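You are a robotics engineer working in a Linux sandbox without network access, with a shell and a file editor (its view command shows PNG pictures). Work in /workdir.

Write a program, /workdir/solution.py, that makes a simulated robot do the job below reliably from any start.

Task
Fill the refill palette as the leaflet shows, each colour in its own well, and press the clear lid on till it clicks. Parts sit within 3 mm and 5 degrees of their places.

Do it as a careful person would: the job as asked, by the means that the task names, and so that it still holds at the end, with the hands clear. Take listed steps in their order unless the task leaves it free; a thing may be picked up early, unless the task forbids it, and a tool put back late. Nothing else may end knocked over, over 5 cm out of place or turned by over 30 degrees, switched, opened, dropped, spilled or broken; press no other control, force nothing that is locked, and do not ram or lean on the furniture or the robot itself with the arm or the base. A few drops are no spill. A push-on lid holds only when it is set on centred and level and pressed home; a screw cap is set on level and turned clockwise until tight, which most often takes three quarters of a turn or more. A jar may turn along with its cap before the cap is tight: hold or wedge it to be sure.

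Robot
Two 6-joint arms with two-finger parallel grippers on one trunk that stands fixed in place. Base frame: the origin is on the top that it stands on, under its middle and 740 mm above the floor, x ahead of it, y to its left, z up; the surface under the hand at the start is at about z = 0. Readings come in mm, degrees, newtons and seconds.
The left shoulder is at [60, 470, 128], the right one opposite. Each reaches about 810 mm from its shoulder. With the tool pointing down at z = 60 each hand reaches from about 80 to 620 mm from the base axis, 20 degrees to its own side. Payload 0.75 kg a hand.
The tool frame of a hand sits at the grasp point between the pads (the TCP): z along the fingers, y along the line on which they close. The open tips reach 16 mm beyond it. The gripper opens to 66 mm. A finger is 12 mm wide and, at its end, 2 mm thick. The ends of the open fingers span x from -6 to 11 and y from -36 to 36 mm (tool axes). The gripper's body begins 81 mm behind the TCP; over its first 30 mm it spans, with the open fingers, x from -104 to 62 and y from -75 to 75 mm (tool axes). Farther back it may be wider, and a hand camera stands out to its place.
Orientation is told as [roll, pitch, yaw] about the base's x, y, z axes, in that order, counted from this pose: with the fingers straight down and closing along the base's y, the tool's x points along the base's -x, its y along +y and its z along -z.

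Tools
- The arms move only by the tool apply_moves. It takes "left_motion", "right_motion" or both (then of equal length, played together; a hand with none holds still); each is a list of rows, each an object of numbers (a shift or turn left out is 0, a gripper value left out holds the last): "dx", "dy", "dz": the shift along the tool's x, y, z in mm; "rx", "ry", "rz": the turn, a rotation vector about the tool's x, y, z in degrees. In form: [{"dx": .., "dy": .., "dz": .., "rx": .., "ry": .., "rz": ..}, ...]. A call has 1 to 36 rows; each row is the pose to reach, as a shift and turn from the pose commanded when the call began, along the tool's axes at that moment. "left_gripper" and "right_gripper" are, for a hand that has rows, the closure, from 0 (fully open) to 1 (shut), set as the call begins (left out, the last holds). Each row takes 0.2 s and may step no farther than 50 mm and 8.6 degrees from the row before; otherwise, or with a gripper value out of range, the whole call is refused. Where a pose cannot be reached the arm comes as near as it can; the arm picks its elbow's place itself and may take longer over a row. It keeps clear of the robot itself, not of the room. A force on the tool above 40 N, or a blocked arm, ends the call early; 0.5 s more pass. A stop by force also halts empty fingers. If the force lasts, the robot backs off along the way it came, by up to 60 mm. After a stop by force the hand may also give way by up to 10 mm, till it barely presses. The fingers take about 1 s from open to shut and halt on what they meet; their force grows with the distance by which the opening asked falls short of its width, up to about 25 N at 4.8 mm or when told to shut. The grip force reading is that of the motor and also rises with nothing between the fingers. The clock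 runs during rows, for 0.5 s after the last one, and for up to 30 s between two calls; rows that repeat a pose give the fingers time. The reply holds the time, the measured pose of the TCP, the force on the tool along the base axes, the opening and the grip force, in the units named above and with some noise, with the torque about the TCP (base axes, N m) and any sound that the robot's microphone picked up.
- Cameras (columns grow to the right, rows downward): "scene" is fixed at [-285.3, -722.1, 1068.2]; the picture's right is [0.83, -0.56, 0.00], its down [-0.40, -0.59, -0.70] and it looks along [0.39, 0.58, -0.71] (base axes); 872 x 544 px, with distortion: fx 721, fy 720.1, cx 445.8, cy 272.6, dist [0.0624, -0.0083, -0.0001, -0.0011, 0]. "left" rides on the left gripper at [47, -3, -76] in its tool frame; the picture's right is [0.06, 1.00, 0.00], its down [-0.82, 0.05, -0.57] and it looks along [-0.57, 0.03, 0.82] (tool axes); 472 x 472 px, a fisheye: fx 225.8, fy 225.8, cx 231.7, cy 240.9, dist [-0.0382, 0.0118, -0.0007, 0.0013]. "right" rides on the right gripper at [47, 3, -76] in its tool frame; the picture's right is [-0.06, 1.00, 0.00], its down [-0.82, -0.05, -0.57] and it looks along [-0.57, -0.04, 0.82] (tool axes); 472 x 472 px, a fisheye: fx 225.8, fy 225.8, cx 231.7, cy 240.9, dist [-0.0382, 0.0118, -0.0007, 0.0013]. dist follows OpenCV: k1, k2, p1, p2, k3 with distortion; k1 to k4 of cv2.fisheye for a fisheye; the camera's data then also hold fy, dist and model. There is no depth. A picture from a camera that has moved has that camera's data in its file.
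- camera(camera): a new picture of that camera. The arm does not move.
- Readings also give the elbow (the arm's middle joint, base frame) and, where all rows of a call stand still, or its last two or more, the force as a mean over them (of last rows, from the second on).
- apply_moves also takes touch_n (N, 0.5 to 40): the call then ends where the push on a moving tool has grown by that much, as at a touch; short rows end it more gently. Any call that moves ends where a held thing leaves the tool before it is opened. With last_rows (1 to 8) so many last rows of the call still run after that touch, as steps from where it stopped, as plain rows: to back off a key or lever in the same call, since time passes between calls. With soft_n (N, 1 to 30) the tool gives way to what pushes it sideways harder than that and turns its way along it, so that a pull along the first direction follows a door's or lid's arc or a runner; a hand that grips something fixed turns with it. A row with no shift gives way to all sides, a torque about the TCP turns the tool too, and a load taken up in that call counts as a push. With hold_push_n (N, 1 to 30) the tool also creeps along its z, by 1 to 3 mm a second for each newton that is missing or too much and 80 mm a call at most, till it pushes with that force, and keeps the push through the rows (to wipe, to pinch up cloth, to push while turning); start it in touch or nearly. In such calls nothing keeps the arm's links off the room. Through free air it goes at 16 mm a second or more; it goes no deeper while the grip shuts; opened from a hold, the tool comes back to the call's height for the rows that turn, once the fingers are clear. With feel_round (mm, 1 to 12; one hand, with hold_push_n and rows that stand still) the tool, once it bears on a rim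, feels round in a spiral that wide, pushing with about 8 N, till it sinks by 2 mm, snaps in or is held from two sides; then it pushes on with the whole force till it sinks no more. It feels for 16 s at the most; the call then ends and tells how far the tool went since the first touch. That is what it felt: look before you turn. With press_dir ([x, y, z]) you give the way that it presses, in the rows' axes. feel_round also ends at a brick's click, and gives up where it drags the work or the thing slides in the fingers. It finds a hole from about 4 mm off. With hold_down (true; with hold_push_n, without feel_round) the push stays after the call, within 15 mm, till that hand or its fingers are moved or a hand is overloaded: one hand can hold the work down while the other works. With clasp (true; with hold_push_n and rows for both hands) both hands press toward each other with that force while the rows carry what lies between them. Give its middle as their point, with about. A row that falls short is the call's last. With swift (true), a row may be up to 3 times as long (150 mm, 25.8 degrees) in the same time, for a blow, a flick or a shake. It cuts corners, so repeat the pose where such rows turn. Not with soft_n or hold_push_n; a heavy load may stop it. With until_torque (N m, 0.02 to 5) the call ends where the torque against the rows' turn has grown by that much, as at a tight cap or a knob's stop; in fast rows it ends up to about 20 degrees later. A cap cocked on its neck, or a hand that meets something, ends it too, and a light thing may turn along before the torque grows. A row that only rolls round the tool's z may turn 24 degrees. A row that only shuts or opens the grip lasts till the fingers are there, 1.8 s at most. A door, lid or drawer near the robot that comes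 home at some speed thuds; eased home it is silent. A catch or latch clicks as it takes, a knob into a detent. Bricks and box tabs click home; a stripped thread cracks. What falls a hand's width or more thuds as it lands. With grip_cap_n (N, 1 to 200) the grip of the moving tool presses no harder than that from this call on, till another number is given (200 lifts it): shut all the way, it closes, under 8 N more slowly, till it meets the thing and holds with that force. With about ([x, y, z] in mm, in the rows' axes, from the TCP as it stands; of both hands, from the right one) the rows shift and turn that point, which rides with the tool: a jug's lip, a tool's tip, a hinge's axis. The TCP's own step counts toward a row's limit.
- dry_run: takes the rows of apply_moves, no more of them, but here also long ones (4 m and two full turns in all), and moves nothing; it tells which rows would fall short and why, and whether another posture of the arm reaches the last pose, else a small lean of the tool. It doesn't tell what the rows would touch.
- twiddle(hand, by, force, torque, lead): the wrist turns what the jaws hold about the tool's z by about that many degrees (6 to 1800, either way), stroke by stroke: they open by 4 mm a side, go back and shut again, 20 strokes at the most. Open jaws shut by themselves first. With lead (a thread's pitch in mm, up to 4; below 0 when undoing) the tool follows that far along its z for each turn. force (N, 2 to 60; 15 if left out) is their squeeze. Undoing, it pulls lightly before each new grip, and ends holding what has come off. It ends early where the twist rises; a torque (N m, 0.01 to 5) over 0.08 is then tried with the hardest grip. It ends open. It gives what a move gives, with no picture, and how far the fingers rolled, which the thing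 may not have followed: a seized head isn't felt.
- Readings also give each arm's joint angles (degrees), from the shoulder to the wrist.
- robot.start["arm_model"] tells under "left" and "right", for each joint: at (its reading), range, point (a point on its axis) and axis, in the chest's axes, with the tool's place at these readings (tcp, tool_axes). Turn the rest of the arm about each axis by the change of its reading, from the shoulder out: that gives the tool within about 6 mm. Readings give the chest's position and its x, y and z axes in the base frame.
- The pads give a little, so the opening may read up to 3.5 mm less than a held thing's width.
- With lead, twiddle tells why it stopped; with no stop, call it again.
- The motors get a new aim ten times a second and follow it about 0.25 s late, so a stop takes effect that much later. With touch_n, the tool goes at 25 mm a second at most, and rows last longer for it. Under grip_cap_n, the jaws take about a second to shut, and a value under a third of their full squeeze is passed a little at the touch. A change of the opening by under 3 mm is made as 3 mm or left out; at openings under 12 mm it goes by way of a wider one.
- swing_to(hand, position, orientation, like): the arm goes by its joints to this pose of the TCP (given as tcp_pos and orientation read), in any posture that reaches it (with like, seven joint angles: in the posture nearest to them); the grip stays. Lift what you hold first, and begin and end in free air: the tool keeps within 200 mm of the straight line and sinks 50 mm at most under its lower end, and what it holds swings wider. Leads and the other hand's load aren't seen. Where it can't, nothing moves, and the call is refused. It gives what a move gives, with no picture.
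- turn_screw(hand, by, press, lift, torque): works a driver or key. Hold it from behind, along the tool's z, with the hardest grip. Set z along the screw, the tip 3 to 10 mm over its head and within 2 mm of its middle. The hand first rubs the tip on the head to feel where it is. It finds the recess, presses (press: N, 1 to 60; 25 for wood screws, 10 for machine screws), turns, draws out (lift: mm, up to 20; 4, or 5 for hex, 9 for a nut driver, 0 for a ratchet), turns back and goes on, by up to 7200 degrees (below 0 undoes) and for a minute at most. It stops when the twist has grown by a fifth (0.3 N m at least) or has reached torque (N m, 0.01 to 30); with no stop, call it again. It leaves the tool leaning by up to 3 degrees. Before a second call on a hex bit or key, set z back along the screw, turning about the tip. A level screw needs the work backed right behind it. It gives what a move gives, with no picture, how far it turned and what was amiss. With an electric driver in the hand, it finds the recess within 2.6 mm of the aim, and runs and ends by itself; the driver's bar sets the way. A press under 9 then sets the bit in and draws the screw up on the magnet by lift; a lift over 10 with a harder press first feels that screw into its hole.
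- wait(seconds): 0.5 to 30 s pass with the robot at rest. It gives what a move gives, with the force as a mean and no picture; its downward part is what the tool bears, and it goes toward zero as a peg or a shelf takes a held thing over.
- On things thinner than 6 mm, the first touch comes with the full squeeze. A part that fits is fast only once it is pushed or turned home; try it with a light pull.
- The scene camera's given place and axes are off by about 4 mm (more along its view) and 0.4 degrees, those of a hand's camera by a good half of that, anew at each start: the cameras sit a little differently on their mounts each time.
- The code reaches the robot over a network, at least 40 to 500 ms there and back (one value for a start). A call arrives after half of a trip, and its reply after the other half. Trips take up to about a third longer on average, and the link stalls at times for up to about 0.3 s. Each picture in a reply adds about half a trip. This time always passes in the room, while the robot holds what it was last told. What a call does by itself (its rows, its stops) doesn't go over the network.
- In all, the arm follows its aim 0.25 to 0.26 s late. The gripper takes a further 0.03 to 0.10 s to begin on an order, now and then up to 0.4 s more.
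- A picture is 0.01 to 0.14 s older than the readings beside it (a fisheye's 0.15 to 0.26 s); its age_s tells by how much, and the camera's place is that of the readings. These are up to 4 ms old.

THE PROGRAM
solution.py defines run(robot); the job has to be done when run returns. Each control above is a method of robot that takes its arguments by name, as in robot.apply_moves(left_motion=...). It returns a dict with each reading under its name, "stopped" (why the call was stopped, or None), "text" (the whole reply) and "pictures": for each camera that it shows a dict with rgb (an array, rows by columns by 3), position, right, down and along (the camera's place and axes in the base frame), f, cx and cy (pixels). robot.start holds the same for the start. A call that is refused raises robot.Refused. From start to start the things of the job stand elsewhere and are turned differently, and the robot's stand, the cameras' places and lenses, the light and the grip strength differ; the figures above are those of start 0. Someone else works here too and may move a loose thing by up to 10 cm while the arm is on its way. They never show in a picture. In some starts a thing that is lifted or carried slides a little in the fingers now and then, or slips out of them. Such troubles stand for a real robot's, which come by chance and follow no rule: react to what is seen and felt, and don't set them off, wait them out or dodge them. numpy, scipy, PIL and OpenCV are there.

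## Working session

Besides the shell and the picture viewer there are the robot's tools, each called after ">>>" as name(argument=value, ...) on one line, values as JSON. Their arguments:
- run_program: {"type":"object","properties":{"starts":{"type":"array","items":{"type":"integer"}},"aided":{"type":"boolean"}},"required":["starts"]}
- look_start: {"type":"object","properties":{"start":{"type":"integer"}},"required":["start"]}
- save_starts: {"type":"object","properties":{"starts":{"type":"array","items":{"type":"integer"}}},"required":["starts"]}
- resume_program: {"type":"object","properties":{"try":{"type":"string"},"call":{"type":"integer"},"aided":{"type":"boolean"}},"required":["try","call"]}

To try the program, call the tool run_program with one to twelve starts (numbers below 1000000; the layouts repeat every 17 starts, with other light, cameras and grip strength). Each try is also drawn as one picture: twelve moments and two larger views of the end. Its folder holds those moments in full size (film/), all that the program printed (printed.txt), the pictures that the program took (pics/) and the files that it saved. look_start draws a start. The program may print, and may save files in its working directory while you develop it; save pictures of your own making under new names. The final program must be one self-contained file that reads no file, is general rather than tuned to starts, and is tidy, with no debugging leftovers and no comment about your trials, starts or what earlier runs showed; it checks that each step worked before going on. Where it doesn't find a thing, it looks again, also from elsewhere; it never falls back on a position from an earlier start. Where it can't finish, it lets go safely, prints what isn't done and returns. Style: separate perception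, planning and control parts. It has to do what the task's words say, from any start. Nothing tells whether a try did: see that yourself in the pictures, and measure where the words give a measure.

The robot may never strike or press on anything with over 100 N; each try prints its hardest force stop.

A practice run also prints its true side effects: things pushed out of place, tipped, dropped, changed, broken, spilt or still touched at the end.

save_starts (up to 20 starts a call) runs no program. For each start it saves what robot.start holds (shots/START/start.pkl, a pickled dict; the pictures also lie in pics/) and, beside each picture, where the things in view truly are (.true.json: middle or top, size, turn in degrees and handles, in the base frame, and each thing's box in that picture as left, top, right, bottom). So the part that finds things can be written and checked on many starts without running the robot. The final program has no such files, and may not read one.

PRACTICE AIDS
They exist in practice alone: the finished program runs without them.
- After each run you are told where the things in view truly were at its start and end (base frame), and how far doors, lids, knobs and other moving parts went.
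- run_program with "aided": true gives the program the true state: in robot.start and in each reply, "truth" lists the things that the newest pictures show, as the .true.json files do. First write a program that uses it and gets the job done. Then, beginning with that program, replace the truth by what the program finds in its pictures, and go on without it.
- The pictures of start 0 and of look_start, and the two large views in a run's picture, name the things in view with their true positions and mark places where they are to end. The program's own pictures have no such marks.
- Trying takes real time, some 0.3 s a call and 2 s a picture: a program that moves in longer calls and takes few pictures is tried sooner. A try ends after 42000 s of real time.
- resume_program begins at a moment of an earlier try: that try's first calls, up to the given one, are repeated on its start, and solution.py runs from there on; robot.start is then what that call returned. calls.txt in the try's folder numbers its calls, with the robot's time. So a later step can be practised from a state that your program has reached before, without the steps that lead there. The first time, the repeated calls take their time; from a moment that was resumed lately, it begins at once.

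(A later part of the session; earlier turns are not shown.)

```bash
cd /workdir && cat src/p2_views.py src/p3_finding.py
```

```text
# ======================================================================================
# Perception: pictures and the fitting of edges
# ======================================================================================

GAMMA = 2.2
FISHEYE_FIELD = 1.06                    # radius of the lit circle over the focal length
WOOD_TINT = np.array([0.17, 0.28])      # log(red / green) and log(green / blue) of the table, roughly
BARE_TABLE = ((30.0, 400.0), (-450.0, 450.0))


class Lens:
    def __init__(self, picture):
        self.focal = np.array([picture["f"], picture["fy"]])
        self.centre = np.array([picture["cx"], picture["cy"]])
        self.k = np.array(picture["dist"])
        self.fisheye = picture["model"] == "fisheye"
        self.size = picture["rgb"].shape[:2]

    def project(self, points):
        k = self.k
        if self.fisheye:
            radius = np.hypot(points[..., 0], points[..., 1]) + 1e-12
            angle = np.arctan2(radius, points[..., 2])
            a2 = angle * angle
            scale = angle * (1 + a2 * (k[0] + a2 * (k[1] + a2 * (k[2] + a2 * k[3])))) / radius
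            return points[..., :2] * scale[..., None] * self.focal + self.centre
        depth = np.maximum(points[..., 2], 1e-3)
        x, y = np.clip(points[..., 0] / depth, -1.2, 1.2), np.clip(points[..., 1] / depth, -1.2, 1.2)
        r2 = x * x + y * y
        scale = 1 + r2 * (k[0] + r2 * (k[1] + r2 * k[4]))
        return np.stack([x * scale + 2 * k[2] * x * y + k[3] * (r2 + 2 * x * x),
                         y * scale + k[2] * (r2 + 2 * y * y) + 2 * k[3] * x * y], axis=-1) * self.focal + self.centre

    def free_pixels(self, mount=None, opening=0.0):
        """Pixels that show the room, not the lens's rim or the hand that carries the camera."""
        free = np.zeros(self.size, np.uint8)
        free[2:-2, 2:-2] = 1
        if self.fisheye:
            rows, columns = np.indices(self.size)
            radius = np.hypot(columns - self.centre[0], rows - self.centre[1])
            free[(radius > FISHEYE_FIELD * self.focal[0]) | (rows > self.centre[1] + 0.7 * self.focal[1])] = 0
        if mount is not None:
            corners = FINGER_COVER + (0.0, opening / 2, 0.0)
            rim = np.linspace(corners, np.roll(corners, -1, axis=0), 8, axis=1).reshape(-1, 3)
            for side in (-1, 1):
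                pixels = self.project(apply(invert(mount), rim * (1, side, 1)))
                cv2.fillPoly(free, [np.round(pixels).astype(np.int32)], 0)
        return free


def told_place(picture):
    return pose(picture["position"], nearest_rotation([picture["right"], picture["down"], picture["along"]]))


def grid(x_range, y_range, z, step):
    x, y = np.meshgrid(np.arange(*x_range, step), np.arange(*y_range, step))
    return np.stack([x, y, np.full_like(x, z)], axis=-1)


def look_up(image, pixels, interpolation=cv2.INTER_LINEAR):
    flat = pixels.reshape(len(pixels), -1, 2).astype(np.float32)
    return cv2.remap(image, flat, None, interpolation).reshape(pixels.shape[:-1] + image.shape[2:])


def tint_of(colours):
    logs = np.log(np.maximum(colours, 1e-3))
    return logs[..., :2] - logs[..., 1:]


class View:
    """A picture with the camera's place. Its colours are scaled so that the table is (1, 1, 1)."""

    def __init__(self, picture, place, mount=None, opening=0.0):
        self.lens = Lens(picture)
        self.place = place
        self.eye = place[:3, 3]
        self.free = self.lens.free_pixels(mount, opening)
        self.image = cv2.GaussianBlur(picture["rgb"].astype(np.float32) ** GAMMA, (0, 0), 0.6) ** (1 / GAMMA)
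        table = self._table_colour()
        self.image /= table
        self.brightest = 255.0 / table

    def _table_colour(self):
        colours, seen = self.colours(grid(*BARE_TABLE, 0.0, 4.0))
        colours = colours[seen]
        if len(colours) < 100:
            colours = self.image[self.free > 0][::20]
        colours = colours[colours.mean(axis=1) >= 0.6 * np.percentile(colours.mean(axis=1), 90)]
        tints, tint = tint_of(colours), WOOD_TINT
        for width in (0.12, 0.08, 0.05, 0.04):
            weights = np.exp(-0.5 * np.sum((tints - tint) ** 2, axis=1) / width ** 2) + 1e-9
            tint = weights @ tints / weights.sum()
        level = np.percentile(colours[weights >= 0.3 * weights.max(), 1], 70)
        return max(level, 1.0) * np.exp([tint[0], 0.0, -tint[1]]).astype(np.float32)

    def project(self, points):
        return self.lens.project(apply(invert(self.place), points))

    def shows(self, pixels):
        return look_up(self.free, pixels, cv2.INTER_NEAREST) > 0

    def colours(self, points):
        pixels = self.project(points)
        return look_up(self.image, pixels), self.shows(pixels)


@dataclass
class Fit:
    pose: np.ndarray
    support: float      # share of the edge points in view that lie on an edge of the picture
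    count: int          # number of those that do
    doubt: np.ndarray   # standard deviation of the shifts and turns along the thing's own axes


def border_contrast(profiles, cues):
    """A change of colour in the direction of the cue."""
    signal = np.einsum("nsc,nc->ns", profiles, cues)
    return signal[:, 8:-4] - signal[:, 4:-8]


def line_contrast(profiles, cues):
    """A thin line that stands out from both its sides in the direction of the cue."""
    signal = np.einsum("nsc,nc->ns", profiles, cues)
    return signal[:, 6:-6] - np.maximum(signal[:, :-12], signal[:, 12:])


def face_contrast(profiles, cues):
    """The first change away from the colour that the cue gives."""
    distance = np.linalg.norm(profiles - cues[:, None], axis=-1)
    rise = distance[:, 8:-4] - distance[:, 4:-8]
    return rise * np.clip(1.3 - distance[:, :-12] / (distance[:, 12:] + 1e-3), 0.0, 1.0)


def find_edges(view, placed, edges, reach, contrast, least):
    """Search across each edge point. Gives the pixels found, the directions, and which are in view and found."""
    pixels = view.project(apply(placed, edges.points))
    along = unit(view.project(apply(placed, edges.points + 0.1 * edges.tangents)) - pixels)
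    across = np.stack([-along[:, 1], along[:, 0]], axis=1)
    step = 0.25
    offsets = np.arange(-reach - 7 * step, reach + 7.5 * step, step)
    line = pixels[:, None] + across[:, None] * offsets[None, :, None]
    profiles = sum(look_up(view.image, line + side * along[:, None]) for side in (-1, 0, 1)) / 3
    offsets, rows = offsets[6:-6], np.arange(len(pixels))
    seen = contrast(profiles, edges.cues)
    peak = np.argmax(seen * (1 - 0.4 * (offsets / reach) ** 2), axis=1).clip(1, len(offsets) - 2)
    strong = seen[rows, peak] > least
    # Blur mixes light, so the edge lies where the change is steepest once the picture's gamma is undone.
    light = contrast(profiles ** GAMMA, edges.cues ** GAMMA if contrast is face_contrast else edges.cues)
    for _ in range(4):
        peak = (peak + np.argmax([light[rows, peak + i] for i in (-1, 0, 1)], axis=0) - 1).clip(1, len(offsets) - 2)
    before, top, after = (light[rows, peak + i] for i in (-1, 0, 1))
    offset = offsets[peak] + step * np.clip(0.5 * (before - after) / np.minimum(before - 2 * top + after, -1e-9), -1, 1)
    found = pixels + across * offset[:, None]
    in_view = view.shows(pixels)
    return found, across, in_view, in_view & view.shows(found) & strong & (np.abs(offset) < reach)


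def fit_edges(view, edges_for, guess, spread, reaches, contrast=border_contrast, least=0.012, expected=None):
    """Move a thing from the guessed pose till its edges lie on those of the picture.

    edges_for gives the edges as seen from an eye in the thing's frame; spread is the standard deviation
    of its pose about the expected one; reaches are the search widths, in pixels, of the rounds.
    """
    expected = guess if expected is None else expected
    state, weight = to_vector(invert(expected) @ guess), 1 / np.asarray(spread, float) ** 2
    for reach in reaches:
        placed = expected @ from_vector(state)
        edges = edges_for(apply(invert(placed), view.eye))
        found, across, in_view, good = find_edges(view, placed, edges, reach, contrast, least)

        def misses(v):
            return np.sum((view.project(apply(expected @ from_vector(v), edges.points)) - found) * across, axis=1)[good]

        tolerance = max(0.4, reach / 4)
        slope = np.stack([misses(state + d) - misses(state) for d in 0.01 * np.eye(6)], axis=1) / 0.01
        for _ in range(6):
            miss = misses(state)
            trust = 1 / (1 + (miss / tolerance) ** 2) / (2 * tolerance) ** 2
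            information = slope.T @ (slope * trust[:, None]) + np.diag(weight)
            state = state - np.linalg.solve(information, slope.T @ (trust * miss) + weight * state)
    count = int(np.sum(np.abs(misses(state)) < 0.7))
    doubt = np.sqrt(np.diag(np.linalg.inv(information)))
    return Fit(expected @ from_vector(state), count / max(int(in_view.sum()), 1), count, doubt)


def find_mount(picture, told_mount, opening):
    """The camera's true place on the hand, from the fingers in its picture; None if they don't show well."""
    view = View(picture, told_place(picture))
    at_camera = pose(told_mount[:3, 3])
    edges = finger_edges(opening)
    edges.points -= told_mount[:3, 3]
    guess = view.place @ invert(told_mount) @ at_camera
    fit = fit_edges(view, lambda eye: edges, guess, (2.5, 2.5, 3.0, 0.4, 0.4, 0.4), (14, 10, 6, 3, 2, 2), least=0.04)
    return at_camera @ invert(fit.pose) @ view.place if fit.support > 0.7 else None
# ======================================================================================
# Perception: finding and measuring the things
# ======================================================================================


def stencil(half, yaw, step, margin=0.0, is_round=False):
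    """A thing's footprint, grown by the margin, as a kernel for a map with this step."""
    span = np.arange(-(reach := int(np.ceil((np.hypot(*half) + 12.0) / step))), reach + 1) * step
    x, y = np.meshgrid(span, span)
    along, across = np.abs(np.stack([x, y], axis=-1) @ turn((0.0, 0.0, yaw))[:2, :2]).transpose(2, 0, 1)
    outside = np.hypot(x, y) - half[0] if is_round else np.maximum(along - half[0], across - half[1])
    return np.clip((margin - outside) / step + 0.5, 0.0, 1.0).astype(np.float32)


def covered_mean(values, seen, kernel):
    """Mean of the values in view under the kernel, and the share of it that is in view."""
    kernel = kernel / kernel.sum()
    share = cv2.filter2D(seen, -1, kernel, borderType=cv2.BORDER_CONSTANT)
    return cv2.filter2D(values * seen, -1, kernel, borderType=cv2.BORDER_CONSTANT) / np.maximum(share, 1e-3), share


def best_matches(likeness, seen, points, half, yaws, border, count, is_round=False):
    """Places where a footprint is like the thing and its border is not: (score, x, y, yaw), best first."""
    step = points[0, 1, 0] - points[0, 0, 0]
    likeness, seen = likeness.astype(np.float32), seen.astype(np.float32)
    scores = []
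    for yaw in yaws:
        inside, inside_share = covered_mean(likeness, seen, stencil(half, yaw, step, -1.0, is_round))
        ring = stencil(half, yaw, step, border, is_round) - stencil(half, yaw, step, 1.0, is_round)
        around, around_share = covered_mean(likeness, seen, ring)
        scores.append((inside - around) * np.clip(np.minimum(inside_share, around_share) / 0.5, 0.0, 1.0) ** 2)
    best, best_yaw = np.max(scores, axis=0), np.argmax(scores, axis=0)
    matches = []
    for _ in range(count):
        index = np.unravel_index(np.argmax(best), best.shape)
        if best[index] <= 0:
            break
        matches.append((float(best[index]), points[index][0], points[index][1], yaws[best_yaw[index]]))
        best[np.linalg.norm(points - points[index], axis=-1) < max(min(half), 12.0)] = 0.0
    return matches


def about(centre, radius):
    return (centre[0] - radius, centre[0] + radius), (centre[1] - radius, centre[1] + radius)


def track_palette(view, guess, empty_wells, spread):
    return fit_edges(view, lambda eye: palette_edges(eye, empty_wells), guess, spread, (5, 3, 2, 2))


def search_palette(view, area, empty_wells, spread):
    """The palette anywhere in the area, either way round; None if nothing there fits."""
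    points = grid(*area, PALETTE_HEIGHT - 3.0, 3.0)
    colours, seen = view.colours(points)
    darkness = np.clip((0.6 - colours[..., 0]) / 0.25, 0.0, 1.0)
    fits = []
    for score, x, y, yaw in best_matches(darkness, seen, points, INSERT_HALF, np.arange(0, 180, 4), 11.0, 2):
        if score > 0.25:
            expected = flat_pose(x, y, 0.0, yaw)
            rough = fit_edges(view, insert_edges, expected, spread, (20, 14, 9, 6, 4), least=0.03).pose
            for half_turn in (flat_pose(0.0, 0.0), flat_pose(0.0, 0.0, 0.0, 180.0)):
                fits.append(track_palette(view, rough @ half_turn, empty_wells, spread))
    best = max(fits, key=lambda fit: fit.count, default=None)
    return best if best is not None and best.support > 0.5 and best.count > 60 else None


def likeness(view, colours, references):
    """From 0 to 1, how like one of the references each colour is; shade counts less than glare."""
    def features(values):
        return tint_of(values + 0.05), np.log(values.mean(axis=-1) + 0.05)

    tint, level = features(colours)
    scores = []
    for reference in references:
        own_tint, own_level = features(np.minimum(reference, view.brightest))
        tint_miss = np.linalg.norm(tint - own_tint, axis=-1) / (0.04 + 0.2 * np.linalg.norm(own_tint))
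        level_miss = (level - own_level) / np.where(level < own_level, 0.45, 0.2)
        scores.append(np.exp(-0.5 * (tint_miss ** 2 + level_miss ** 2)))
    return np.max(scores, axis=0)


def face_colours(view, shape, placed):
    x, y = np.meshgrid(*(np.linspace(-0.55, 0.55, 7) * half for half in shape.face))
    colours, seen = view.colours(apply(placed, np.stack([x, y, np.full_like(x, shape.height)], axis=-1)))
    return colours[seen]


def track_part(view, kind, guess, spread, reaches=(4, 3, 2, 2), expected=None):
    """The part near the guessed pose; None unless both its colour and its outline show there."""
    colours = face_colours(view, kind.shape, guess)
    weights = likeness(view, colours, kind.colours)
    if len(colours) < 10 or weights.mean() < 0.1:
        return None
    own = weights @ colours / weights.sum()
    fit = fit_edges(view, lambda eye: face_edges(eye, kind.shape, own), guess, spread, reaches,
                    face_contrast, 0.015, expected)
    colours = face_colours(view, kind.shape, fit.pose)
    if len(colours) < 10 or likeness(view, colours, kind.colours).mean() < 0.25:
        return None
    return fit if fit.support > 0.5 and fit.count >= 12 else None


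def part_matches(view, kind, area, floor, count):
    shape = kind.shape
    points = grid(*area, floor + shape.height - shape.face_depth / 3, 1.5)
    colours, seen = view.colours(points)
    yaws = np.arange(0.0, shape.period, 10.0) if shape.period else np.zeros(1)
    matches = best_matches(likeness(view, colours, kind.colours), seen, points, shape.face, yaws, 7.0, count,
                           is_round=not shape.period)
    return [(score, flat_pose(x, y, floor, yaw)) for score, x, y, yaw in matches if score > 0.15]


def search_part(view, kind, area, floor, spread, allowed=lambda placed: True):
    """The part anywhere in the area, lying at about this height; None if it doesn't show."""
    best_score, best = 0.0, None
    for score, guess in part_matches(view, kind, area, floor, 5):
        if score > best_score and allowed(guess):
            fit = track_part(view, kind, guess, spread)
            if fit is not None and score * fit.support > best_score:
                best_score, best = score * fit.support, fit
    return best


def follow_palette(view, last, empty_wells, spread):
    """The palette where it last lay, or else nearby, the same way round as before."""
    fits = [track_palette(view, last, empty_wells, spread)]
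    if fits[0].support < 0.8:
        found = search_palette(view, about(last[:3, 3], 230.0), empty_wells, (15.0, 15.0, *spread[2:5], 8.0))
        if found is not None:
            half_turns = np.round(wrap(yaw_of(found.pose) - yaw_of(last)) / 180.0)
            guess = flat_pose(*found.pose[:2, 3], last[2, 3], yaw_of(found.pose) + 180.0 * half_turns)
            fits.append(track_palette(view, guess, empty_wells, spread))
    best = max(fits, key=lambda fit: fit.count)
    return best if best.support > 0.45 and best.count > 40 else None


def crossing(sights, shape):
    """Where the part stands, from (eye, pose) of two views, and by how much the two lines of sight miss."""
    eyes = np.array([eye for eye, _ in sights])
    rays = unit(np.array([apply(placed, (0.0, 0.0, shape.height)) for _, placed in sights]) - eyes)
    across = np.eye(3) - rays[:, :, None] * rays[:, None, :]
    top = np.linalg.solve(across.sum(axis=0), np.einsum("nij,nj->i", across, eyes))
    gap = np.linalg.norm(np.einsum("nij,nj->ni", across, top - eyes), axis=1).sum()
    rotation = sights[-1][1][:3, :3]
    return pose(top - rotation[:, 2] * shape.height, rotation), float(gap)
```

```bash
cd /workdir && cat src/p4_arm_model.py src/p5_planning.py src/p6_control.py
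```

```text
# ======================================================================================
# Planning: the arm's kinematics
# ======================================================================================

DRIVEN_JOINTS = [0, 1, 3, 4, 5, 6]
SWIVEL, SHOULDER, ELBOW, FOREARM, WRIST, ROLL = range(6)
EASY_POSTURE = np.array([0.0, 20.0, 50.0, 0.0, 110.0, 0.0])


class Chain:
    """One arm as its joint readings describe it."""

    def __init__(self, start, hand):
        model = start["arm_model"][hand]
        chest = pose(start["chest position"], nearest_rotation(start["chest axes"]))
        self.zero = np.array(model["at"])[DRIVEN_JOINTS]
        self.limits = np.array(model["range"])[DRIVEN_JOINTS]
        self.axes = unit(np.array(model["axis"])[DRIVEN_JOINTS]) @ chest[:3, :3].T
        self.points = apply(chest, np.array(model["point"])[DRIVEN_JOINTS])
        self.tool = chest @ pose(model["tcp"], nearest_rotation(model["tool_axes"]))
        self.yaw_rates = np.round(self.jacobian(EASY_POSTURE)[5])

    def _links(self, joints):
        frames = [np.eye(4)]
        for axis, point, angle in zip(self.axes, self.points, joints - self.zero):
            rotation = turn(axis * angle)
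            frames.append(frames[-1] @ pose(point - rotation @ point, rotation))
        return np.array(frames[1:])

    def forward(self, joints):
        return self._links(joints)[-1] @ self.tool

    def pivots(self, joints):
        """The axes of the joints and a point on each."""
        links = self._links(joints)
        return (np.einsum("nij,nj->ni", links[:, :3, :3], self.axes),
                np.einsum("nij,nj->ni", links[:, :3, :3], self.points) + links[:, :3, 3])

    def jacobian(self, joints, point=None):
        """Shift of a point of the tool (the TCP if none is given) and turn, for a degree of each joint."""
        axes, points = self.pivots(joints)
        point = self.forward(joints)[:3, 3] if point is None else point
        return np.vstack([np.radians(np.cross(axes, point - points)).T, axes.T])

    def bearing(self, point):
        return float(np.degrees(np.arctan2(point[1] - self.points[SWIVEL, 1], point[0] - self.points[SWIVEL, 0])))

    def _posture_towards(self, goal):
        joints = EASY_POSTURE.copy()
        swivel = self.bearing(goal[:3, 3]) - self.bearing(self.forward(joints)[:3, 3])
        joints[SWIVEL] = wrap(swivel) * self.yaw_rates[SWIVEL]
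        joints[ROLL] = wrap(yaw_of(goal) - yaw_of(self.forward(joints))) * self.yaw_rates[ROLL]
        return joints

    def inverse(self, goal, near=None):
        joints = self._posture_towards(goal) if near is None else np.array(near, float)
        for _ in range(30):
            step = np.linalg.lstsq(self.jacobian(joints), pose_change(goal, self.forward(joints)), rcond=1e-6)[0]
            joints += step / max(1.0, np.abs(step).max() / 25.0)
            if np.abs(step).max() < 1e-3:
                break
        return joints

    def room(self, goal):
        """Degrees between the posture for this pose and the nearest joint limit; below 0 if out of reach."""
        joints = self.inverse(goal)
        if np.abs(pose_change(goal, self.forward(joints))).max() > 0.1:
            return -90.0
        return float(np.min([joints - self.limits[:, 0], self.limits[:, 1] - joints]))


class Calibration:
    """Where the hand truly is: the offsets of the joint readings, fitted to views of the palette."""
    SPREAD = np.array([0.5, 0.5, 3.0, 2.0, 4.0, 2.0])
    NOISE = np.array([0.3, 0.3, 0.3, 0.1, 0.1, 0.1])

    def __init__(self, chain):
        self.chain = chain
        self.offsets, self.lift = np.zeros(6), 0.0
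        self.sightings = []

    def tool(self, joints):
        return raised(self.chain.forward(joints + self.offsets), self.lift)

    def joints(self, goal, near=None):
        seed = None if near is None else near + self.offsets
        return self.chain.inverse(raised(goal, -self.lift), seed) - self.offsets

    def add(self, joints, fit):
        self.sightings.append((joints, invert(self.tool(joints)) @ fit.pose, np.hypot(fit.doubt, self.NOISE)))
        start = np.r_[self.offsets[1:], self.lift]
        self._set(least_squares(self._misses, start, loss="cauchy", f_scale=2.0, x_scale=self.SPREAD).x)

    def _set(self, values):
        self.offsets, self.lift = np.r_[0.0, values[:5]], values[5]

    def _misses(self, values):
        """The palette lies flat on the table in every view, and in most it lies where it lay in the last."""
        self._set(values)
        misses, last = [values / self.SPREAD], None
        for joints, in_tool, doubt in self.sightings:
            palette = self.tool(joints) @ in_tool
            flat = flat_pose(*palette[:2, 3], 0.0, yaw_of(palette))
            misses.append((to_vector(invert(flat) @ palette) / doubt)[2:5])
            if last is not None:
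                misses.append((to_vector(invert(last) @ flat) / doubt)[[0, 1, 5]])
            last = flat
        return np.concatenate(misses)
# ======================================================================================
# Planning: what lies where, and how the hand gets at it
# ======================================================================================

GRIP_DEPTH = 6.0           # how far the fingertips reach down a part's sides
APPROACH_GAP = 6.0         # between each open finger and the part
RELEASE_GAP = 3.0
CAMERA_OFFSET = 47.0       # from the fingers to the hand's camera, along the tool's x
LOOK_HEIGHT = 45.0
CARRY_HEIGHT = 33.0        # of a carried part's underside
HAND_BODY = np.array([[x, y, z] for x in (-104.0, 62.0) for y in (-75.0, 75.0) for z in (-81.0, -111.0)])
LEAFLET_GAP = 12.0


@dataclass
class Part:
    kind: Kind
    well: Well = None
    pose: np.ndarray = None
    seated: bool = False


class Scene:
    """Where the things were last seen."""

    def __init__(self):
        self.parts = [Part(kind) for kind in KINDS]
        self.palette = self.lid = self.leaflet = None

    def empty_wells(self):
        taken = [part.well for part in self.parts if part.seated]
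        return [well for well in WELLS if well not in taken]

    def seat(self, well):
        return self.palette @ pose((well.x, well.y, PALETTE_HEIGHT - WELL_DEPTH))

    def on_palette(self, placed, margin=0.0):
        return footprint_distance(self.palette, PALETTE_HALF, placed[None, :3, 3])[0] < margin

    def obstacles(self, but):
        """Footprints of the things that the fingers must not come down on."""
        found = [(self.seat(part.well) if part.seated else part.pose, part.kind.shape.half, not part.kind.shape.period)
                 for part in self.parts if part is not but and part.pose is not None]
        return found + ([(self.lid, LID_HALF, False)] if self.lid is not None else [])

    def leaflet_gap(self, tool):
        """How far the hand's body stays in front of the leaflet."""
        return float(apply(invert(self.leaflet), apply(tool, HAND_BODY))[:, 2].min())

    def backed_off(self, tool):
        """The pose, drawn back from the leaflet till the hand can turn any way."""
        gap = min(self.leaflet_gap(tool @ flat_pose(0.0, 0.0, 0.0, yaw)) for yaw in range(0, 360, 15))
        away = self.leaflet[:3, 2] * (1, 1, 0)
        return pose(away / (away @ away) * max(0.0, LEAFLET_GAP - gap)) @ tool


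def footprint_distance(placed, half, points, is_round=False):
    local = apply(invert(placed), points)[:, :2]
    if is_round:
        return np.linalg.norm(local, axis=1) - half[0]
    outside = np.abs(local) - half
    return np.linalg.norm(np.maximum(outside, 0.0), axis=1) + np.minimum(outside.max(axis=1), 0.0)


def finger_gap(tool, opening, obstacles):
    feet = apply(tool, [[x, side * (opening / 2 + y), FINGERTIP[2]]
                        for x in (-6.0, 2.5, 11.0) for y in (0.0, 5.0) for side in (-1, 1)])
    return min((footprint_distance(placed, half, feet, is_round).min() for placed, half, is_round in obstacles),
               default=np.inf)


def grasp_pose(placed, height, yaw):
    """The tool, straight down, with its fingertips at this height over the thing's middle."""
    tool = down_pose(0.0, 0.0, 0.0, yaw)
    return pose(apply(placed, (0.0, 0.0, height)) - tool[:3, :3] @ FINGERTIP, tool[:3, :3])


def look_pose(grasp):
    """From here the camera looks straight down on what the fingers will grasp."""
    return raised(grasp @ pose((-CAMERA_OFFSET, 0.0, 0.0)), LOOK_HEIGHT)


def turns_alike(period):
    return np.arange(0.0, 360.0, period or 15.0)


def merit(arm, scene, tools, opening, obstacles):
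    """How well the arm can take up these poses, the first with its fingers down; below 0 if it can't."""
    room = min(arm.chain.room(tool) for tool in tools)
    gap = finger_gap(tools[0], opening, obstacles)
    if room < 7.0 or gap < 0.5 or min(scene.leaflet_gap(tool) for tool in tools) < LEAFLET_GAP:
        return -1.0
    roll = abs(arm.chain.inverse(tools[0])[ROLL])
    return 10.0 + min(room, 25.0) / 10.0 + min(gap, 5.0) - roll / 180.0


def plan_grasp(arm, scene, part):
    """The best pose of the tool for taking the part, or None."""
    shape, obstacles = part.kind.shape, scene.obstacles(part)
    options = []
    for yaw in yaw_of(part.pose) + turns_alike(shape.period):
        tool = grasp_pose(part.pose, shape.height - GRIP_DEPTH, yaw)
        options.append((merit(arm, scene, [tool, look_pose(tool)], 2 * (shape.half[1] + APPROACH_GAP), obstacles), tool))
    score, tool = max(options, key=lambda option: option[0])
    return tool if score > 0 else None


def plan_placing(arm, scene, part, held):
    """The part's pose in its well, turned so that the hand has room and its camera overlooks the palette."""
    shape, obstacles = part.kind.shape, scene.obstacles(part)
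    options = []
    for yaw in turns_alike(shape.period):
        seat = scene.seat(part.well) @ flat_pose(0.0, 0.0, 0.0, yaw)
        tool = seat @ invert(held)
        score = merit(arm, scene, [tool, raised(tool, CARRY_HEIGHT)], 2 * (shape.half[1] + RELEASE_GAP), obstacles)
        overlook = tool[:3, 0] @ unit(scene.palette[:3, 3] - seat[:3, 3])
        options.append((score + 2.0 * overlook if score > 0 else score, yaw))
    score, yaw = max(options)
    return pose((part.well.x, part.well.y, PALETTE_HEIGHT - WELL_DEPTH), turn((0.0, 0.0, yaw))) if score > 0 else None


def route(scene, start, goal, below):
    """Poses that lead from one tool pose to another over everything; below is how far the hand's load reaches down."""
    clear = CARRY_HEIGHT
    if scene.lid is not None:
        line = np.linspace(start[:3, 3], goal[:3, 3], 30)
        if footprint_distance(scene.lid, LID_HALF, line).min() < 55.0:
            clear = LID_HEIGHT + 22.0
    ends = [raised(tool, max(0.0, clear + below - tool[2, 3])) for tool in (start, goal)]
    stops = [start, ends[0], scene.backed_off(ends[0]), scene.backed_off(ends[1]), ends[1]]
    kept = [goal]
    for tool in stops[:0:-1]:
        if min(np.linalg.norm(pose_change(tool, other)) for other in (kept[0], start)) > 4.0:
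            kept.insert(0, tool)
    return kept
# ======================================================================================
# Control
# ======================================================================================

ROW_KEYS = ("dx", "dy", "dz", "rx", "ry", "rz")
MOST_ROWS = 36
FRICTION_BAND = np.array([0.2, 0.8, 0.38, 0.2, 0.24, 0.2])   # how far a joint's aim must lead to move it


class Arm:
    """One arm. Goals are true poses of the tool; the soft joints are led so that they come to rest there."""

    def __init__(self, robot, hand):
        self.robot, self.hand = robot, hand
        self.chain = Chain(robot.start, hand)
        self.calibration = Calibration(self.chain)
        self.trim = {1: np.zeros(6), -1: np.zeros(6)}
        self._read(robot.start)
        self.mount = invert(self.read_pose) @ told_place(robot.start["pictures"][hand])
        self.aim = self.joints + self._rest_lead(self.joints)

    @property
    def tool(self):
        return self.calibration.tool(self.joints)

    def _read(self, reply):
        def reading(name):
            return np.array(reply[f"{self.hand}_{name}"])

        rotation = Rotation.from_euler("xyz", reading("orientation"), degrees=True).as_matrix() @ TOOL_DOWN
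        self.read_pose = pose(reading("tcp_pos"), rotation)
        self.joints = self.chain.inverse(self.read_pose, reading("joint angles")[DRIVEN_JOINTS])
        self.opening, self.force = float(reading("opening")), reading("force")
        self.stopped, self.text = reply["stopped"], reply["text"]

    def _sag(self, joints):
        points = self.chain.pivots(joints)[1]
        outward = unit((points[WRIST] - points[SHOULDER]) * (1, 1, 0))
        elbow, wrist = (points[[ELBOW, WRIST]] - points[SHOULDER]) @ outward
        return np.array([0.0, -0.0011 * (elbow + 1.7 * wrist), -0.0017 * (wrist - elbow), 0.0, 0.0, 0.0])

    def _rest_lead(self, joints):
        """The lead of the aim at which no joint creeps."""
        return self._sag(joints) + (self.trim[1] + self.trim[-1]) / 2

    def _push_lead(self, joints, directions):
        """The lead that moves the joints with a direction and leaves the others at rest."""
        up, down = self._sag(joints) + self.trim[1] + FRICTION_BAND, self._sag(joints) + self.trim[-1] - FRICTION_BAND
        return np.where(directions > 0, up, np.where(directions < 0, down, (up + down) / 2))

    def _follow(self, aims, opening=None, **options):
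        """Play a list of aims for the joints, one in each row; long steps are divided."""
        if opening is not None:
            options[f"{self.hand}_gripper"] = float(np.clip(1 - opening / FULL_OPENING, 0.0, 1.0))
        steps = []
        for before, aim in zip([self.aim] + aims, aims):
            change = pose_change(self.chain.forward(aim), self.chain.forward(before))
            count = int(max(np.linalg.norm(change[:3]) / 45.0, np.linalg.norm(change[3:]) / 8.0)) + 1
            steps += list(np.linspace(before, aim, count + 1)[1:])
        for first in range(0, len(steps), MOST_ROWS):
            origin = invert(self.chain.forward(self.aim))
            part = steps[first:first + MOST_ROWS]
            rows = [dict(zip(ROW_KEYS, to_vector(origin @ self.chain.forward(aim)).tolist())) for aim in part]
            self._read(self.robot.apply_moves(**{f"{self.hand}_motion": rows}, **options))
            self.aim = self.joints.copy() if self.stopped else part[-1]
            if self.stopped:
                break

    def swing(self, goal):
        joints = self.calibration.joints(goal)
        aim = joints + self._rest_lead(joints)
        command = self.chain.forward(aim)
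        orientation = Rotation.from_matrix(command[:3, :3] @ TOOL_DOWN).as_euler("xyz", degrees=True)
        self._read(self.robot.swing_to(hand=self.hand, position=command[:3, 3].tolist(),
                                       orientation=orientation.tolist(), like=np.insert(joints, 2, 0.0).tolist()))
        self.aim = aim

    def _straight(self, first, goal, step):
        """Joint angles along a straight line, with a soft start and end."""
        last = self.calibration.joints(goal)
        start = self.calibration.tool(first)
        spin = (last - first) @ self.chain.yaw_rates
        spin += wrap(yaw_of(goal) - yaw_of(start) - spin)
        lean = turn_vector(turn((0.0, 0.0, -spin)) @ goal[:3, :3] @ start[:3, :3].T)
        shift = goal[:3, 3] - start[:3, 3]
        count = int(np.ceil(np.pi / 2 * max(np.linalg.norm(shift) / step, np.hypot(spin, np.linalg.norm(lean)) / 7.5, 1)))
        path = [first]
        for share in (1 - np.cos(np.pi * np.arange(1, count + 1) / count)) / 2:
            rotation = turn((0.0, 0.0, spin * share)) @ turn(lean * share) @ start[:3, :3]
            path.append(self.calibration.joints(pose(start[:3, 3] + shift * share, rotation), path[-1]))
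        return path[1:]

    def travel(self, *goals, step=35.0, opening=None, **options):
        path = [self.joints]
        for goal in goals:
            path += self._straight(path[-1], goal, step)
        aims = [joints + self._push_lead(joints, np.sign(joints - before)) for before, joints in zip(path, path[1:])]
        self._follow(aims + [aims[-1], path[-1] + self._rest_lead(path[-1])], opening, **options)

    def _nudge(self, target, directions, learn=True):
        """Move only the joints with a direction to the target, and learn how much lead that takes."""
        ends = np.where(directions != 0, target, self.joints)
        self._follow([ends + self._push_lead(ends, directions)] * 2 + [ends + self._rest_lead(ends)])
        if learn:
            short = 0.4 * np.clip(target - self.joints, -FRICTION_BAND, FRICTION_BAND)
            for direction, trim in self.trim.items():
                trim[:] = np.clip(trim + short * (directions == direction), -FRICTION_BAND / 2, FRICTION_BAND / 2)

    def settle(self, goal, point, play, twist, above):
        """Come to rest so that, when the shoulder alone lowers the tool, this point of it meets its goal.

        play (mm) and twist (degrees) are the errors allowed; above is the height at which to wait.
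        """
        target = self.calibration.joints(goal, self.joints)
        slope = self.chain.jacobian(target + self.calibration.offsets, apply(goal, point))
        target[SHOULDER] += above / slope[2, SHOULDER]
        on_arrival = slope - np.outer(slope[:, SHOULDER], slope[2]) / slope[2, SHOULDER]
        allowed = np.array([play, play, above / 2, 1.2, 1.2, twist])
        effect = np.vstack([on_arrival[:2], slope[2], on_arrival[3:]]) / allowed[:, None]
        for tries in range(16):
            miss = target - self.joints
            error = effect @ miss
            if max(np.hypot(*error[:2]), np.abs(error[2:]).max()) < 1 + tries / 16:
                return True
            blame = np.linalg.norm(effect, axis=0) * np.abs(miss)
            self._nudge(target, np.sign(miss) * (blame >= min(0.45, blame.max())), learn=tries > 0)
        return False

    def sink(self, point, height, within):
        """Lower a point of the tool by the shoulder alone. Gives how far above the height it came to rest."""
        directions, extra = np.eye(6)[SHOULDER], 0.0
        for _ in range(6):
            left = apply(self.tool, point)[2] - height
            if left < within or extra > 2.0:
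                break
            rate = self.chain.jacobian(self.joints, apply(self.read_pose, point))[2, SHOULDER]
            self._nudge(self.joints - directions * (min(left, 9.0) + extra) / rate, -directions * np.sign(rate), False)
            extra = extra + 1.1 if apply(self.tool, point)[2] - height > left - 0.4 else 0.0
        return apply(self.tool, point)[2] - height

    def grip(self, opening, rows=5, **options):
        self._follow([self.aim] * rows, opening, **options)

    def picture(self):
        return self.robot.camera(camera=self.hand)["pictures"][self.hand]

    def view_of(self, picture):
        return View(picture, self.tool @ self.mount, self.mount, self.opening)

    def look(self):
        return self.view_of(self.picture())
```

```bash
cd /workdir && cat dev/j3.py dev/wrap.py dev/lib.py dev/build.sh dev/sheet.py
```

```text
WORK=((20.,420.),(-340.,460.))
ORDER=['cream','gold','brown','teal','purple','black','pink','orange','brush','gloss']
def run(robot):
    A={h:Arm(robot,h) for h in ('left','right')}
    park={'left':down_pose(330,480,220,0),'right':down_pose(330,-470,230,0)}
    for h in ('right','left'): A[h].swing(raised(A[h].tool,10));A[h].travel(park[h],step=45)
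    rep=robot.camera(camera='scene');p=rep['pictures']['scene'];v=View(p,told_place(p));S=Scene()
    S.palette=search_palette(v,WORK,WELLS,(15,15,3,.5,.5,10)).pose
    t=truth(rep,'leaflet') or dict(centre=[512,60,0],yaw=-90);S.leaflet=flat_pose(*t['centre'][:2],0,t['yaw'])@pose((0,-96,0),turn((60,0,0)))
    t=truth(rep,'clear');S.lid=flat_pose(*t['centre'][:2],8,t['yaw'])
    for part in S.parts:
        m=[g for s,g in part_matches(v,part.kind,WORK,2.,8) if not S.on_palette(g,5)]
        part.pose=m[0] if m else None
        for w,n in zip(WELLS,ORDER):
            if n in part.kind.name: part.well=w
    def go(a,g,below=20,**kw): a.travel(*route(S,a.tool,g,below),**kw)
    for h in ('left','right'):
        a=A[h];b=a.chain.bearing(S.palette[:3,3])
        for k,(dy,z,back) in enumerate(((0,110,0),(80,75,30),(-80,90,50),(-20,60,80))):
            g=down_pose(*S.palette[:2,3],z,b+dy);g=pose(-back*turn((0,0,b))[:,0])@g@pose((-35,0,0))
            while a.chain.room(g)<8: g=pose(-10*turn((0,0,b))[:,0])@g
            go(a,g,step=45);pic=a.picture()
            if k==0: a.mount=find_mount(pic,a.mount,a.opening)
            f=search_palette(a.view_of(pic),about(S.palette[:3,3],200),S.empty_wells(),(30,30,15,5,5,10))
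            if f is None: print('no palette');continue
            it=invert(a.tool)@f.pose;a.calibration.add(a.joints,f);S.palette=a.tool@it
            note('cal',hand=h,sup=f.support,off=a.calibration.offsets.copy(),lift=a.calibration.lift,pal=S.palette)
        S.palette=flat_pose(*S.palette[:2,3],0,yaw_of(S.palette))
        for part in S.parts:
            if part.well is None or (h=='right')!=(part.kind.shape.period==180): continue
            k=part.kind;sh=k.shape;w=2*sh.half[1];top=(0,0,sh.height);N=dict(part=k.name,hand=h)
            def rec(tag,v,f,**kw): note(tag,fit=f,place=v.place,mount=a.mount,opening=a.opening,tool=a.tool,**N,**kw)
            g=plan_grasp(a,S,part);go(a,look_pose(g),opening=w+2*APPROACH_GAP)
            v=a.look();f=search_part(v,k,about(part.pose[:3,3],130),2.,(10,10,2,.3,.3,10),lambda g:not S.on_palette(g,5));rec('look',v,f)
            if f is None: print(k.name,'not seen');continue
            part.pose=f.pose;s1=(v.eye,f.pose);g=plan_grasp(a,S,part);go(a,raised(g,16),below=0)
            v=a.look();f=track_part(v,k,part.pose,(4,4,2,.3,.3,5),(8,5,3,2,2));rec('hover',v,f)
            if f is None: print(k.name,'not seen 2');continue
            P,gap=crossing([s1,(v.eye,f.pose)],sh);note('cross',P=P,gap=gap,**N)
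            P[2,3]=np.clip(P[2,3],-2,6)
            yaw=yaw_of(g) if not sh.period else yaw_of(g)+wrap(yaw_of(P)-yaw_of(g),sh.period)
            g=grasp_pose(P,sh.height-GRIP_DEPTH,yaw);a.travel(raised(g,4));ok=a.settle(g,FINGERTIP,1.2,2,4);left=a.sink(FINGERTIP,apply(g,FINGERTIP)[2],.8)
            v=a.look();rec('down',v,track_part(v,k,P,(4,4,2,.3,.3,5)))
            a.grip(0,6);held=invert(a.tool)@P;o=a.opening;held[1,3]=0
            v=a.look();rec('shut',v,track_part(v,k,a.tool@held,(2,2,2,2,2,3)),held=held)
            a.travel(raised(a.tool,28));v=a.look();f=track_part(v,k,a.tool@held,(2,2,2,2,2,3));rec('lifted',v,f,held=held)
            seat=plan_placing(a,S,part,held);go(a,raised(S.palette@seat@invert(held),25),below=held[2,3],step=30)
            for z in (25,13):
                if z==13: a.travel(raised(S.palette@seat@invert(held),13))
                v=a.look();f=track_part(v,k,a.tool@held,(2,1,.7,1,1,2));rec('carry%d'%z,v,f,held=held)
                if f: held=invert(a.tool)@f.pose
                fp=follow_palette(v,S.palette,S.empty_wells(),(5,5,1,.2,.2,3));rec('pal%d'%z,v,fp,wells=S.empty_wells())
                if fp: S.palette=fp.pose
            g=raised(S.palette@seat@invert(held),5);ok2=a.settle(g,held[:3,3],.6,.6 if sh.period else 5,6)
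            rim=apply(S.palette,(part.well.x,part.well.y,14))[2];l1=a.sink(held[:3,3],rim-4,1.5);F=a.force;l2=a.sink(held[:3,3],rim-7,.5) if l1<2 else 99
            e=to_vector(invert(S.palette@seat)@a.tool@held)
            v=a.look();rec('in',v,track_part(v,k,a.tool@held,(2,2,2,2,2,3)),held=held)
            a.grip(w+2*RELEASE_GAP,3);a.travel(raised(a.tool,20),look_pose(a.tool));part.seated=True
            v=a.look();fp=follow_palette(v,S.palette,S.empty_wells(),(5,5,1,.2,.2,3));rec('palafter',v,fp,wells=S.empty_wells())
            if fp: S.palette=fp.pose
            f=track_part(v,k,S.palette@seat,(2,2,2,2,2,3));rec('after',v,f)
            print(k.name[:6],'z %.1f gap %.1f left %.1f open %.1f'%(P[2,3],gap,left,o),ok,ok2,'l %.1f %.1f'%(l1,l2),e.round(1),f and to_vector(invert(S.palette@seat)@f.pose).round(1))
        go(a,park[h],step=45,opening=66)
    robot.camera(camera='scene')

# ---- practice logging (not part of the final program)
import pickle as _pickle, traceback as _tb, time as _time
_LOG=[];_NOTES=[]
import dataclasses as _dc
def _plain(x):
    if _dc.is_dataclass(x): return {f.name:_plain(getattr(x,f.name)) for f in _dc.fields(x)}
    if isinstance(x,(list,tuple)): return [_plain(y) for y in x]
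    if isinstance(x,dict): return {k:_plain(y) for k,y in x.items()}
    if isinstance(x,np.ndarray): return x.copy()
    return x if isinstance(x,(int,float,str,bool,type(None),np.generic)) else type(x).__name__
def note(kind,**kw): _NOTES.append((len(_LOG)-1,kind,_plain(kw)))
class _Spy:
    def __init__(s,r):
        s._r=r;s.start=r.start;s.Refused=r.Refused;s._rec('start',{},r.start)
    def _rec(s,name,kw,rep):
        rep=dict(rep)
        if rep.get('pictures'):
            for p in rep['pictures'].values(): p['call']=len(_LOG)
            rep['pictures']={k:{a:(cv2.imencode('.png',b)[1] if a=='rgb' else b) for a,b in p.items()} for k,p in rep['pictures'].items()}
        _LOG.append((name,kw,rep))
    def __getattr__(s,name):
        def call(**kw):
            rep=getattr(s._r,name)(**kw);s._rec(name,kw,rep);return rep
        return call
_run=run
def run(robot):
    t=_time.time()
    try: _run(_Spy(robot))
    except Exception: print(_tb.format_exc()[-1500:])
    finally:
        _pickle.dump((_LOG,_NOTES),open('log.pkl','wb'))
        print('calls',len(_LOG),'pics',sum(l[0]=='camera' for l in _LOG),'real',int(_time.time()-t),'cpu',int(_time.process_time()))
def truth(rep,name):
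    for t in rep['truth']:
        if name in t['name']: return t
"""Loads the program's parts (without the job) for offline work."""
import glob,pickle,json,sys,os
import numpy as np, cv2
np.set_printoptions(precision=2,suppress=True,linewidth=200)
ROOT='/workdir/'
for f in sorted(glob.glob(ROOT+'src/p*.py')): exec(compile(open(f).read(),f,'exec'))
from sheet import sheet
def tool_read(rep,h): return pose(rep[h+'_tcp_pos'],Rotation.from_euler('xyz',rep[h+'_orientation'],degrees=True).as_matrix()@TOOL_DOWN)
def show(view,g=0.7,k=200): return (np.clip(view.image*np.array([1.18,1,.76])*k/255*0.8,0,1)**g*255).astype(np.uint8)[...,::-1].copy()
def dots(im,px,col=(0,255,0),z=1,o=(0,0),r=1):
    for a in px:
        if np.all(np.abs(a)<5000): cv2.circle(im,tuple(int(x) for x in ((a-o+.5)*z-.5)*16),int(16*r),col,-1,cv2.LINE_AA,4)
def shots(s): return pickle.load(open(f'{ROOT}shots/{s}/start.pkl','rb'))
def truths(s):
    T={}
    for c in ('scene','left','right'):
        for t in json.load(open(f'{ROOT}shots/{s}/pics/000_{c}.true.json'))['things']: T[t['name']]=t
    return T
def load(run):
    L,N=pickle.load(open(glob.glob(f'{ROOT}runs/{run}*/log.pkl')[0],'rb'))
    return L,N
def picture(L,i,h=None):
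    P=L[i][2]['pictures'];p=dict(P[h] if h else next(iter(P.values())));p['rgb']=cv2.imdecode(p['rgb'],1);return p
def tru(rep,name):
    for t in rep['truth']:
        if name in t['name']: return t
def overlay(v,T,edges,z=1,con=None):
    im=show(v)
    if z!=1: im=cv2.resize(im,None,fx=z,fy=z,interpolation=cv2.INTER_CUBIC)
    f,a,iv,g=find_edges(v,T,edges,2,con or border_contrast,.012);px=v.project(apply(T,edges.points));ok=g&(np.abs(((px-f)*a).sum(1))<.7)
    dots(im,px[ok],(0,255,0),z);dots(im,px[iv&~ok],(0,0,255),z);return im
#!/bin/bash
# build.sh [extra files...]: practice build; build.sh final: the plain program
cd /workdir
if [ "$1" = final ]; then python3 - <<'P'
import glob
open('solution.py','w').write('\n\n\n'.join(open(f).read().strip('\n') for f in sorted(glob.glob('src/p*.py')))+'\n')
P
else for f in src/p*.py "$@" dev/wrap.py; do cat $f; echo; echo; done > solution.py; fi
python3 -c "import ast;ast.parse(open('solution.py').read())"; wc -l solution.py
import sys,cv2,numpy as np
def sheet(files,out,cols=3,scale=1.0,crop=None):
    ims=[]
    for f in files:
        im=cv2.imread(f) if isinstance(f,str) else f
        if crop: im=im[crop[1]:crop[3],crop[0]:crop[2]]
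        im=cv2.resize(im,None,fx=scale,fy=scale,interpolation=cv2.INTER_CUBIC if scale>1 else cv2.INTER_AREA)
        if isinstance(f,str): cv2.putText(im,f.split('/')[-1][:-4],(5,15),0,0.5,(0,255,255),1)
        ims.append(im)
    H=max(i.shape[0] for i in ims);W=max(i.shape[1] for i in ims)
    ims=[cv2.copyMakeBorder(i,0,H-i.shape[0],0,W-i.shape[1],0) for i in ims]
    while len(ims)%cols: ims.append(ims[0]*0)
    cv2.imwrite(out,np.vstack([np.hstack(ims[j:j+cols]) for j in range(0,len(ims),cols)]))
if __name__=='__main__':
    sheet(sys.argv[4:],sys.argv[1],int(sys.argv[2]),float(sys.argv[3]))
```

View /workdir/start0/pics/000_scene.png

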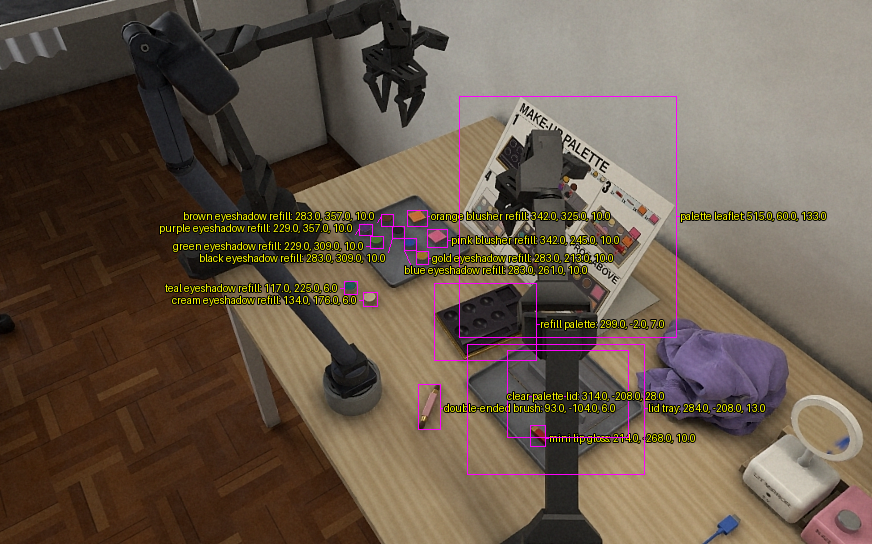

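```bash
cd /workdir && dev/build.sh dev/j3.py && cat runs/011_start5/printed.txt | head -50; ls runs/011_start5; cat shots/0/pics/000_scene.true.json | head -c 3500
```

```text
1091 solution.py
cream  z -0.9 gap 0.1 left -1.1 open 24.4 True True l 1.2 4.0 [-0.6 -0.7  3.  -0.4  0.4 -0.1] [ 0.3  0.4  3.   0.1  0.1 -0. ]
gold e z 3.5 gap 0.4 left -0.8 open 24.4 True True l 0.9 1.3 [ 0.3 -0.4  0.3 -0.3 -0.2 -0.6] [ 0.4 -0.4  1.   0.1  0.1 -0. ]
brown  z 1.5 gap 0.0 left -1.0 open 24.8 True True l 1.3 1.8 [-0.1 -0.1  0.8  0.3 -0.2  0.3] [ 0.  -0.2  1.1  0.1  0.  -0. ]
teal e z 0.1 gap 0.2 left -0.8 open 24.4 True True l 1.4 1.5 [-0.3 -0.5  0.5 -0.2  0.7 -0.4] [-0.2  0.1  0.4  0.  -0.1 -0. ]
purple z 4.3 gap 0.9 left -0.8 open 24.8 True True l 2.4 99.0 [-2.6  0.8  4.4 -0.3  0.3 -0.4] [ 0.3  0.3  0.5  0.   0.1 -0. ]
black  z 3.0 gap 0.3 left -2.5 open 24.4 True True l 1.1 2.7 [-0.1  0.2  1.7 -0.3  0.1 -0.2] [ 0.6 -0.1  0.7  0.1  0.1 -0. ]
orange z 1.6 gap 0.1 left -2.0 open 31.0 True True l 1.3 3.0 [-0.1  0.5  2.   0.4 -0.1  0.1] [-0.2  0.2  1.1  0.  -0.1 -0.1]
pink b z 2.9 gap 0.0 left -1.7 open 31.0 True True l 0.6 2.9 [ 0.3  1.1  1.9 -0.2 -0.3  0.5] [ 0.2  0.   0.6 -0.2  0.  -0.1]
lip gl z 3.2 gap 0.5 left -1.6 open 10.9 True True l 6.9 99.0 [ 0.9  0.8  8.9 -0.1  0.2 -0.3] [-1.6  0.2 -1.2  0.  -0.2 -0. ]
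brush z 2.1 gap 0.3 left -0.4 open 10.9 True True l 1.9 4.6 [ 1.1 -0.3  3.6  0.8 -0.3 -0.2] [-0.6 -0.2 -1.5  0.1  0.   0.6]
Traceback (most recent call last):
  File "solution.py", line 1078, in run
    _pickle.dump((_LOG,_NOTES),open('log.pkl','wb'))
    ~~~~~~~~~~~~^^^^^^^^^^^^^^^^^^^^^^^^^^^^^^^^^^^^
_pickle.PicklingError: Can't pickle <class '<run_path>.Fit'>: import of module '<run_path>' failed
calls.txt
film
film.png
log.pkl
pics
printed.txt
solution.py
{"time_s": 0.0, "things": [{"name": "refill palette", "centre": [299.0, -2.0, 7.0], "size": [180.0, 126.0, 14.0], "yaw": -6.0, "tilt": 0, "foot_top_z": [0.0, 14.0], "box": [434, 283, 536, 360]}, {"name": "cream eyeshadow refill", "centre": [134.0, 176.0, 6.0], "size": [26.0, 26.0, 13.0], "yaw": 171.0, "tilt": 0, "foot_top_z": [0.0, 13.0], "box": [363, 292, 377, 306]}, {"name": "gold eyeshadow refill", "centre": [283.0, 213.0, 10.0], "size": [26.0, 26.0, 13.0], "yaw": -90.0, "tilt": 0, "foot_top_z": [4.0, 17.0], "box": [416, 251, 428, 264]}, {"name": "brown eyeshadow refill", "centre": [283.0, 357.0, 10.0], "size": [26.0, 26.0, 13.0], "yaw": -90.0, "tilt": 0, "foot_top_z": [4.0, 17.0], "box": [381, 214, 393, 226]}, {"name": "teal eyeshadow refill", "centre": [117.0, 225.0, 6.0], "size": [26.0, 26.0, 13.0], "yaw": 18.0, "tilt": 0, "foot_top_z": [0.0, 13.0], "box": [344, 281, 357, 294]}, {"name": "purple eyeshadow refill", "centre": [229.0, 357.0, 10.0], "size": [26.0, 26.0, 13.0], "yaw": -90.0, "tilt": 0, "foot_top_z": [4.0, 17.0], "box": [359, 224, 372, 235]}, {"name": "black eyeshadow refill", "centre": [283.0, 309.0, 10.0], "size": [26.0, 26.0, 13.0], "yaw": -90.0, "tilt": 0, "foot_top_z": [4.0, 17.0], "box": [392, 226, 404, 238]}, {"name": "pink blusher refill", "centre": [342.0, 245.0, 10.0], "size": [32.0, 32.0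, 13.0], "yaw": -86.0, "tilt": 0, "foot_top_z": [4.0, 17.0], "box": [427, 229, 447, 247]}, {"name": "orange blusher refill", "centre": [342.0, 325.0, 10.0], "size": [32.0, 32.0, 13.0], "yaw": -95.0, "tilt": 0, "foot_top_z": [4.0, 17.0], "box": [407, 210, 427, 226]}, {"name": "double-ended brush", "centre": [93.0, -104.0, 6.0], "size": [96.0, 12.0, 12.0], "yaw": 38.0, "tilt": 0, "foot_top_z": [0.0, 12.0], "box": [418, 384, 440, 429]}, {"name": "mini lip gloss", "centre": [214.0, -268.0, 10.0], "size": [54.0, 12.0, 12.0], "yaw": -84.0, "tilt": 0, "foot_top_z": [4.0, 16.0], "box": [530, 425, 545, 446]}, {"name": "clear palette lid", "centre": [314.0, -208.0, 28.0], "size": [178.0, 124.0, 39.0], "yaw": -89.0, "tilt": 0, "foot_top_z": [8.0, 47.0], "box": [507, 350, 628, 437]}, {"name": "palette leaflet", "centre": [515.0, 60.0, 133.0], "size": [420.0, 193.0, 265.0], "yaw": -90.0, "tilt": 0, "foot_top_z": [0.0, 265.0], "box": [459, 96, 676, 337]}, {"name": "lid tray", "centre": [284.0, -208.0, 13.0], "size": [230.0, 220.0, 25.0], "yaw": -89.0, "tilt": 0, "foot_top_z": [0.0, 25.0], "box": [467, 344, 644, 474]}, {"name": "blue eyeshadow refill", "centre": [283.0, 261.0, 10.0], "size": [26.0, 26.0, 13.0], "yaw": -90.0, "tilt": 0, "foot_top_z": [4.0, 17.0], "box": [404, 238, 416, 250]}, {"name": "green eyeshadow refill", "centre": [229.0, 309.0, 10.0], "size": [26.0, 26.0, 13.0], "yaw": -90.0, "tilt": 0, "foot_top_z": [4.0, 17.0], "box": [370, 236, 383, 248]}]}
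```

```bash
cd /workdir && ls runs/011_start5/pics/*.png | tail -22 | tr '\n' ' '; python3 dev/sheet.py tmp/a.png 4 1.0 $(ls runs/011_start5/pics/*right.png | tail -18 | head -8)
```

```text
runs/011_start5/pics/281_right.png runs/011_start5/pics/283_right.png runs/011_start5/pics/286_right.png runs/011_start5/pics/288_right.png runs/011_start5/pics/290_right.png runs/011_start5/pics/294_right.png runs/011_start5/pics/296_right.png runs/011_start5/pics/298_right.png runs/011_start5/pics/300_right.png runs/011_start5/pics/303_right.png runs/011_start5/pics/311_right.png runs/011_start5/pics/314_right.png runs/011_start5/pics/316_right.png runs/011_start5/pics/319_right.png runs/011_start5/pics/323_right.png runs/011_start5/pics/325_right.png runs/011_start5/pics/327_right.png runs/011_start5/pics/329_right.png runs/011_start5/pics/331_right.png runs/011_start5/pics/343_right.png runs/011_start5/pics/346_right.png runs/011_start5/pics/349_scene.png 
```

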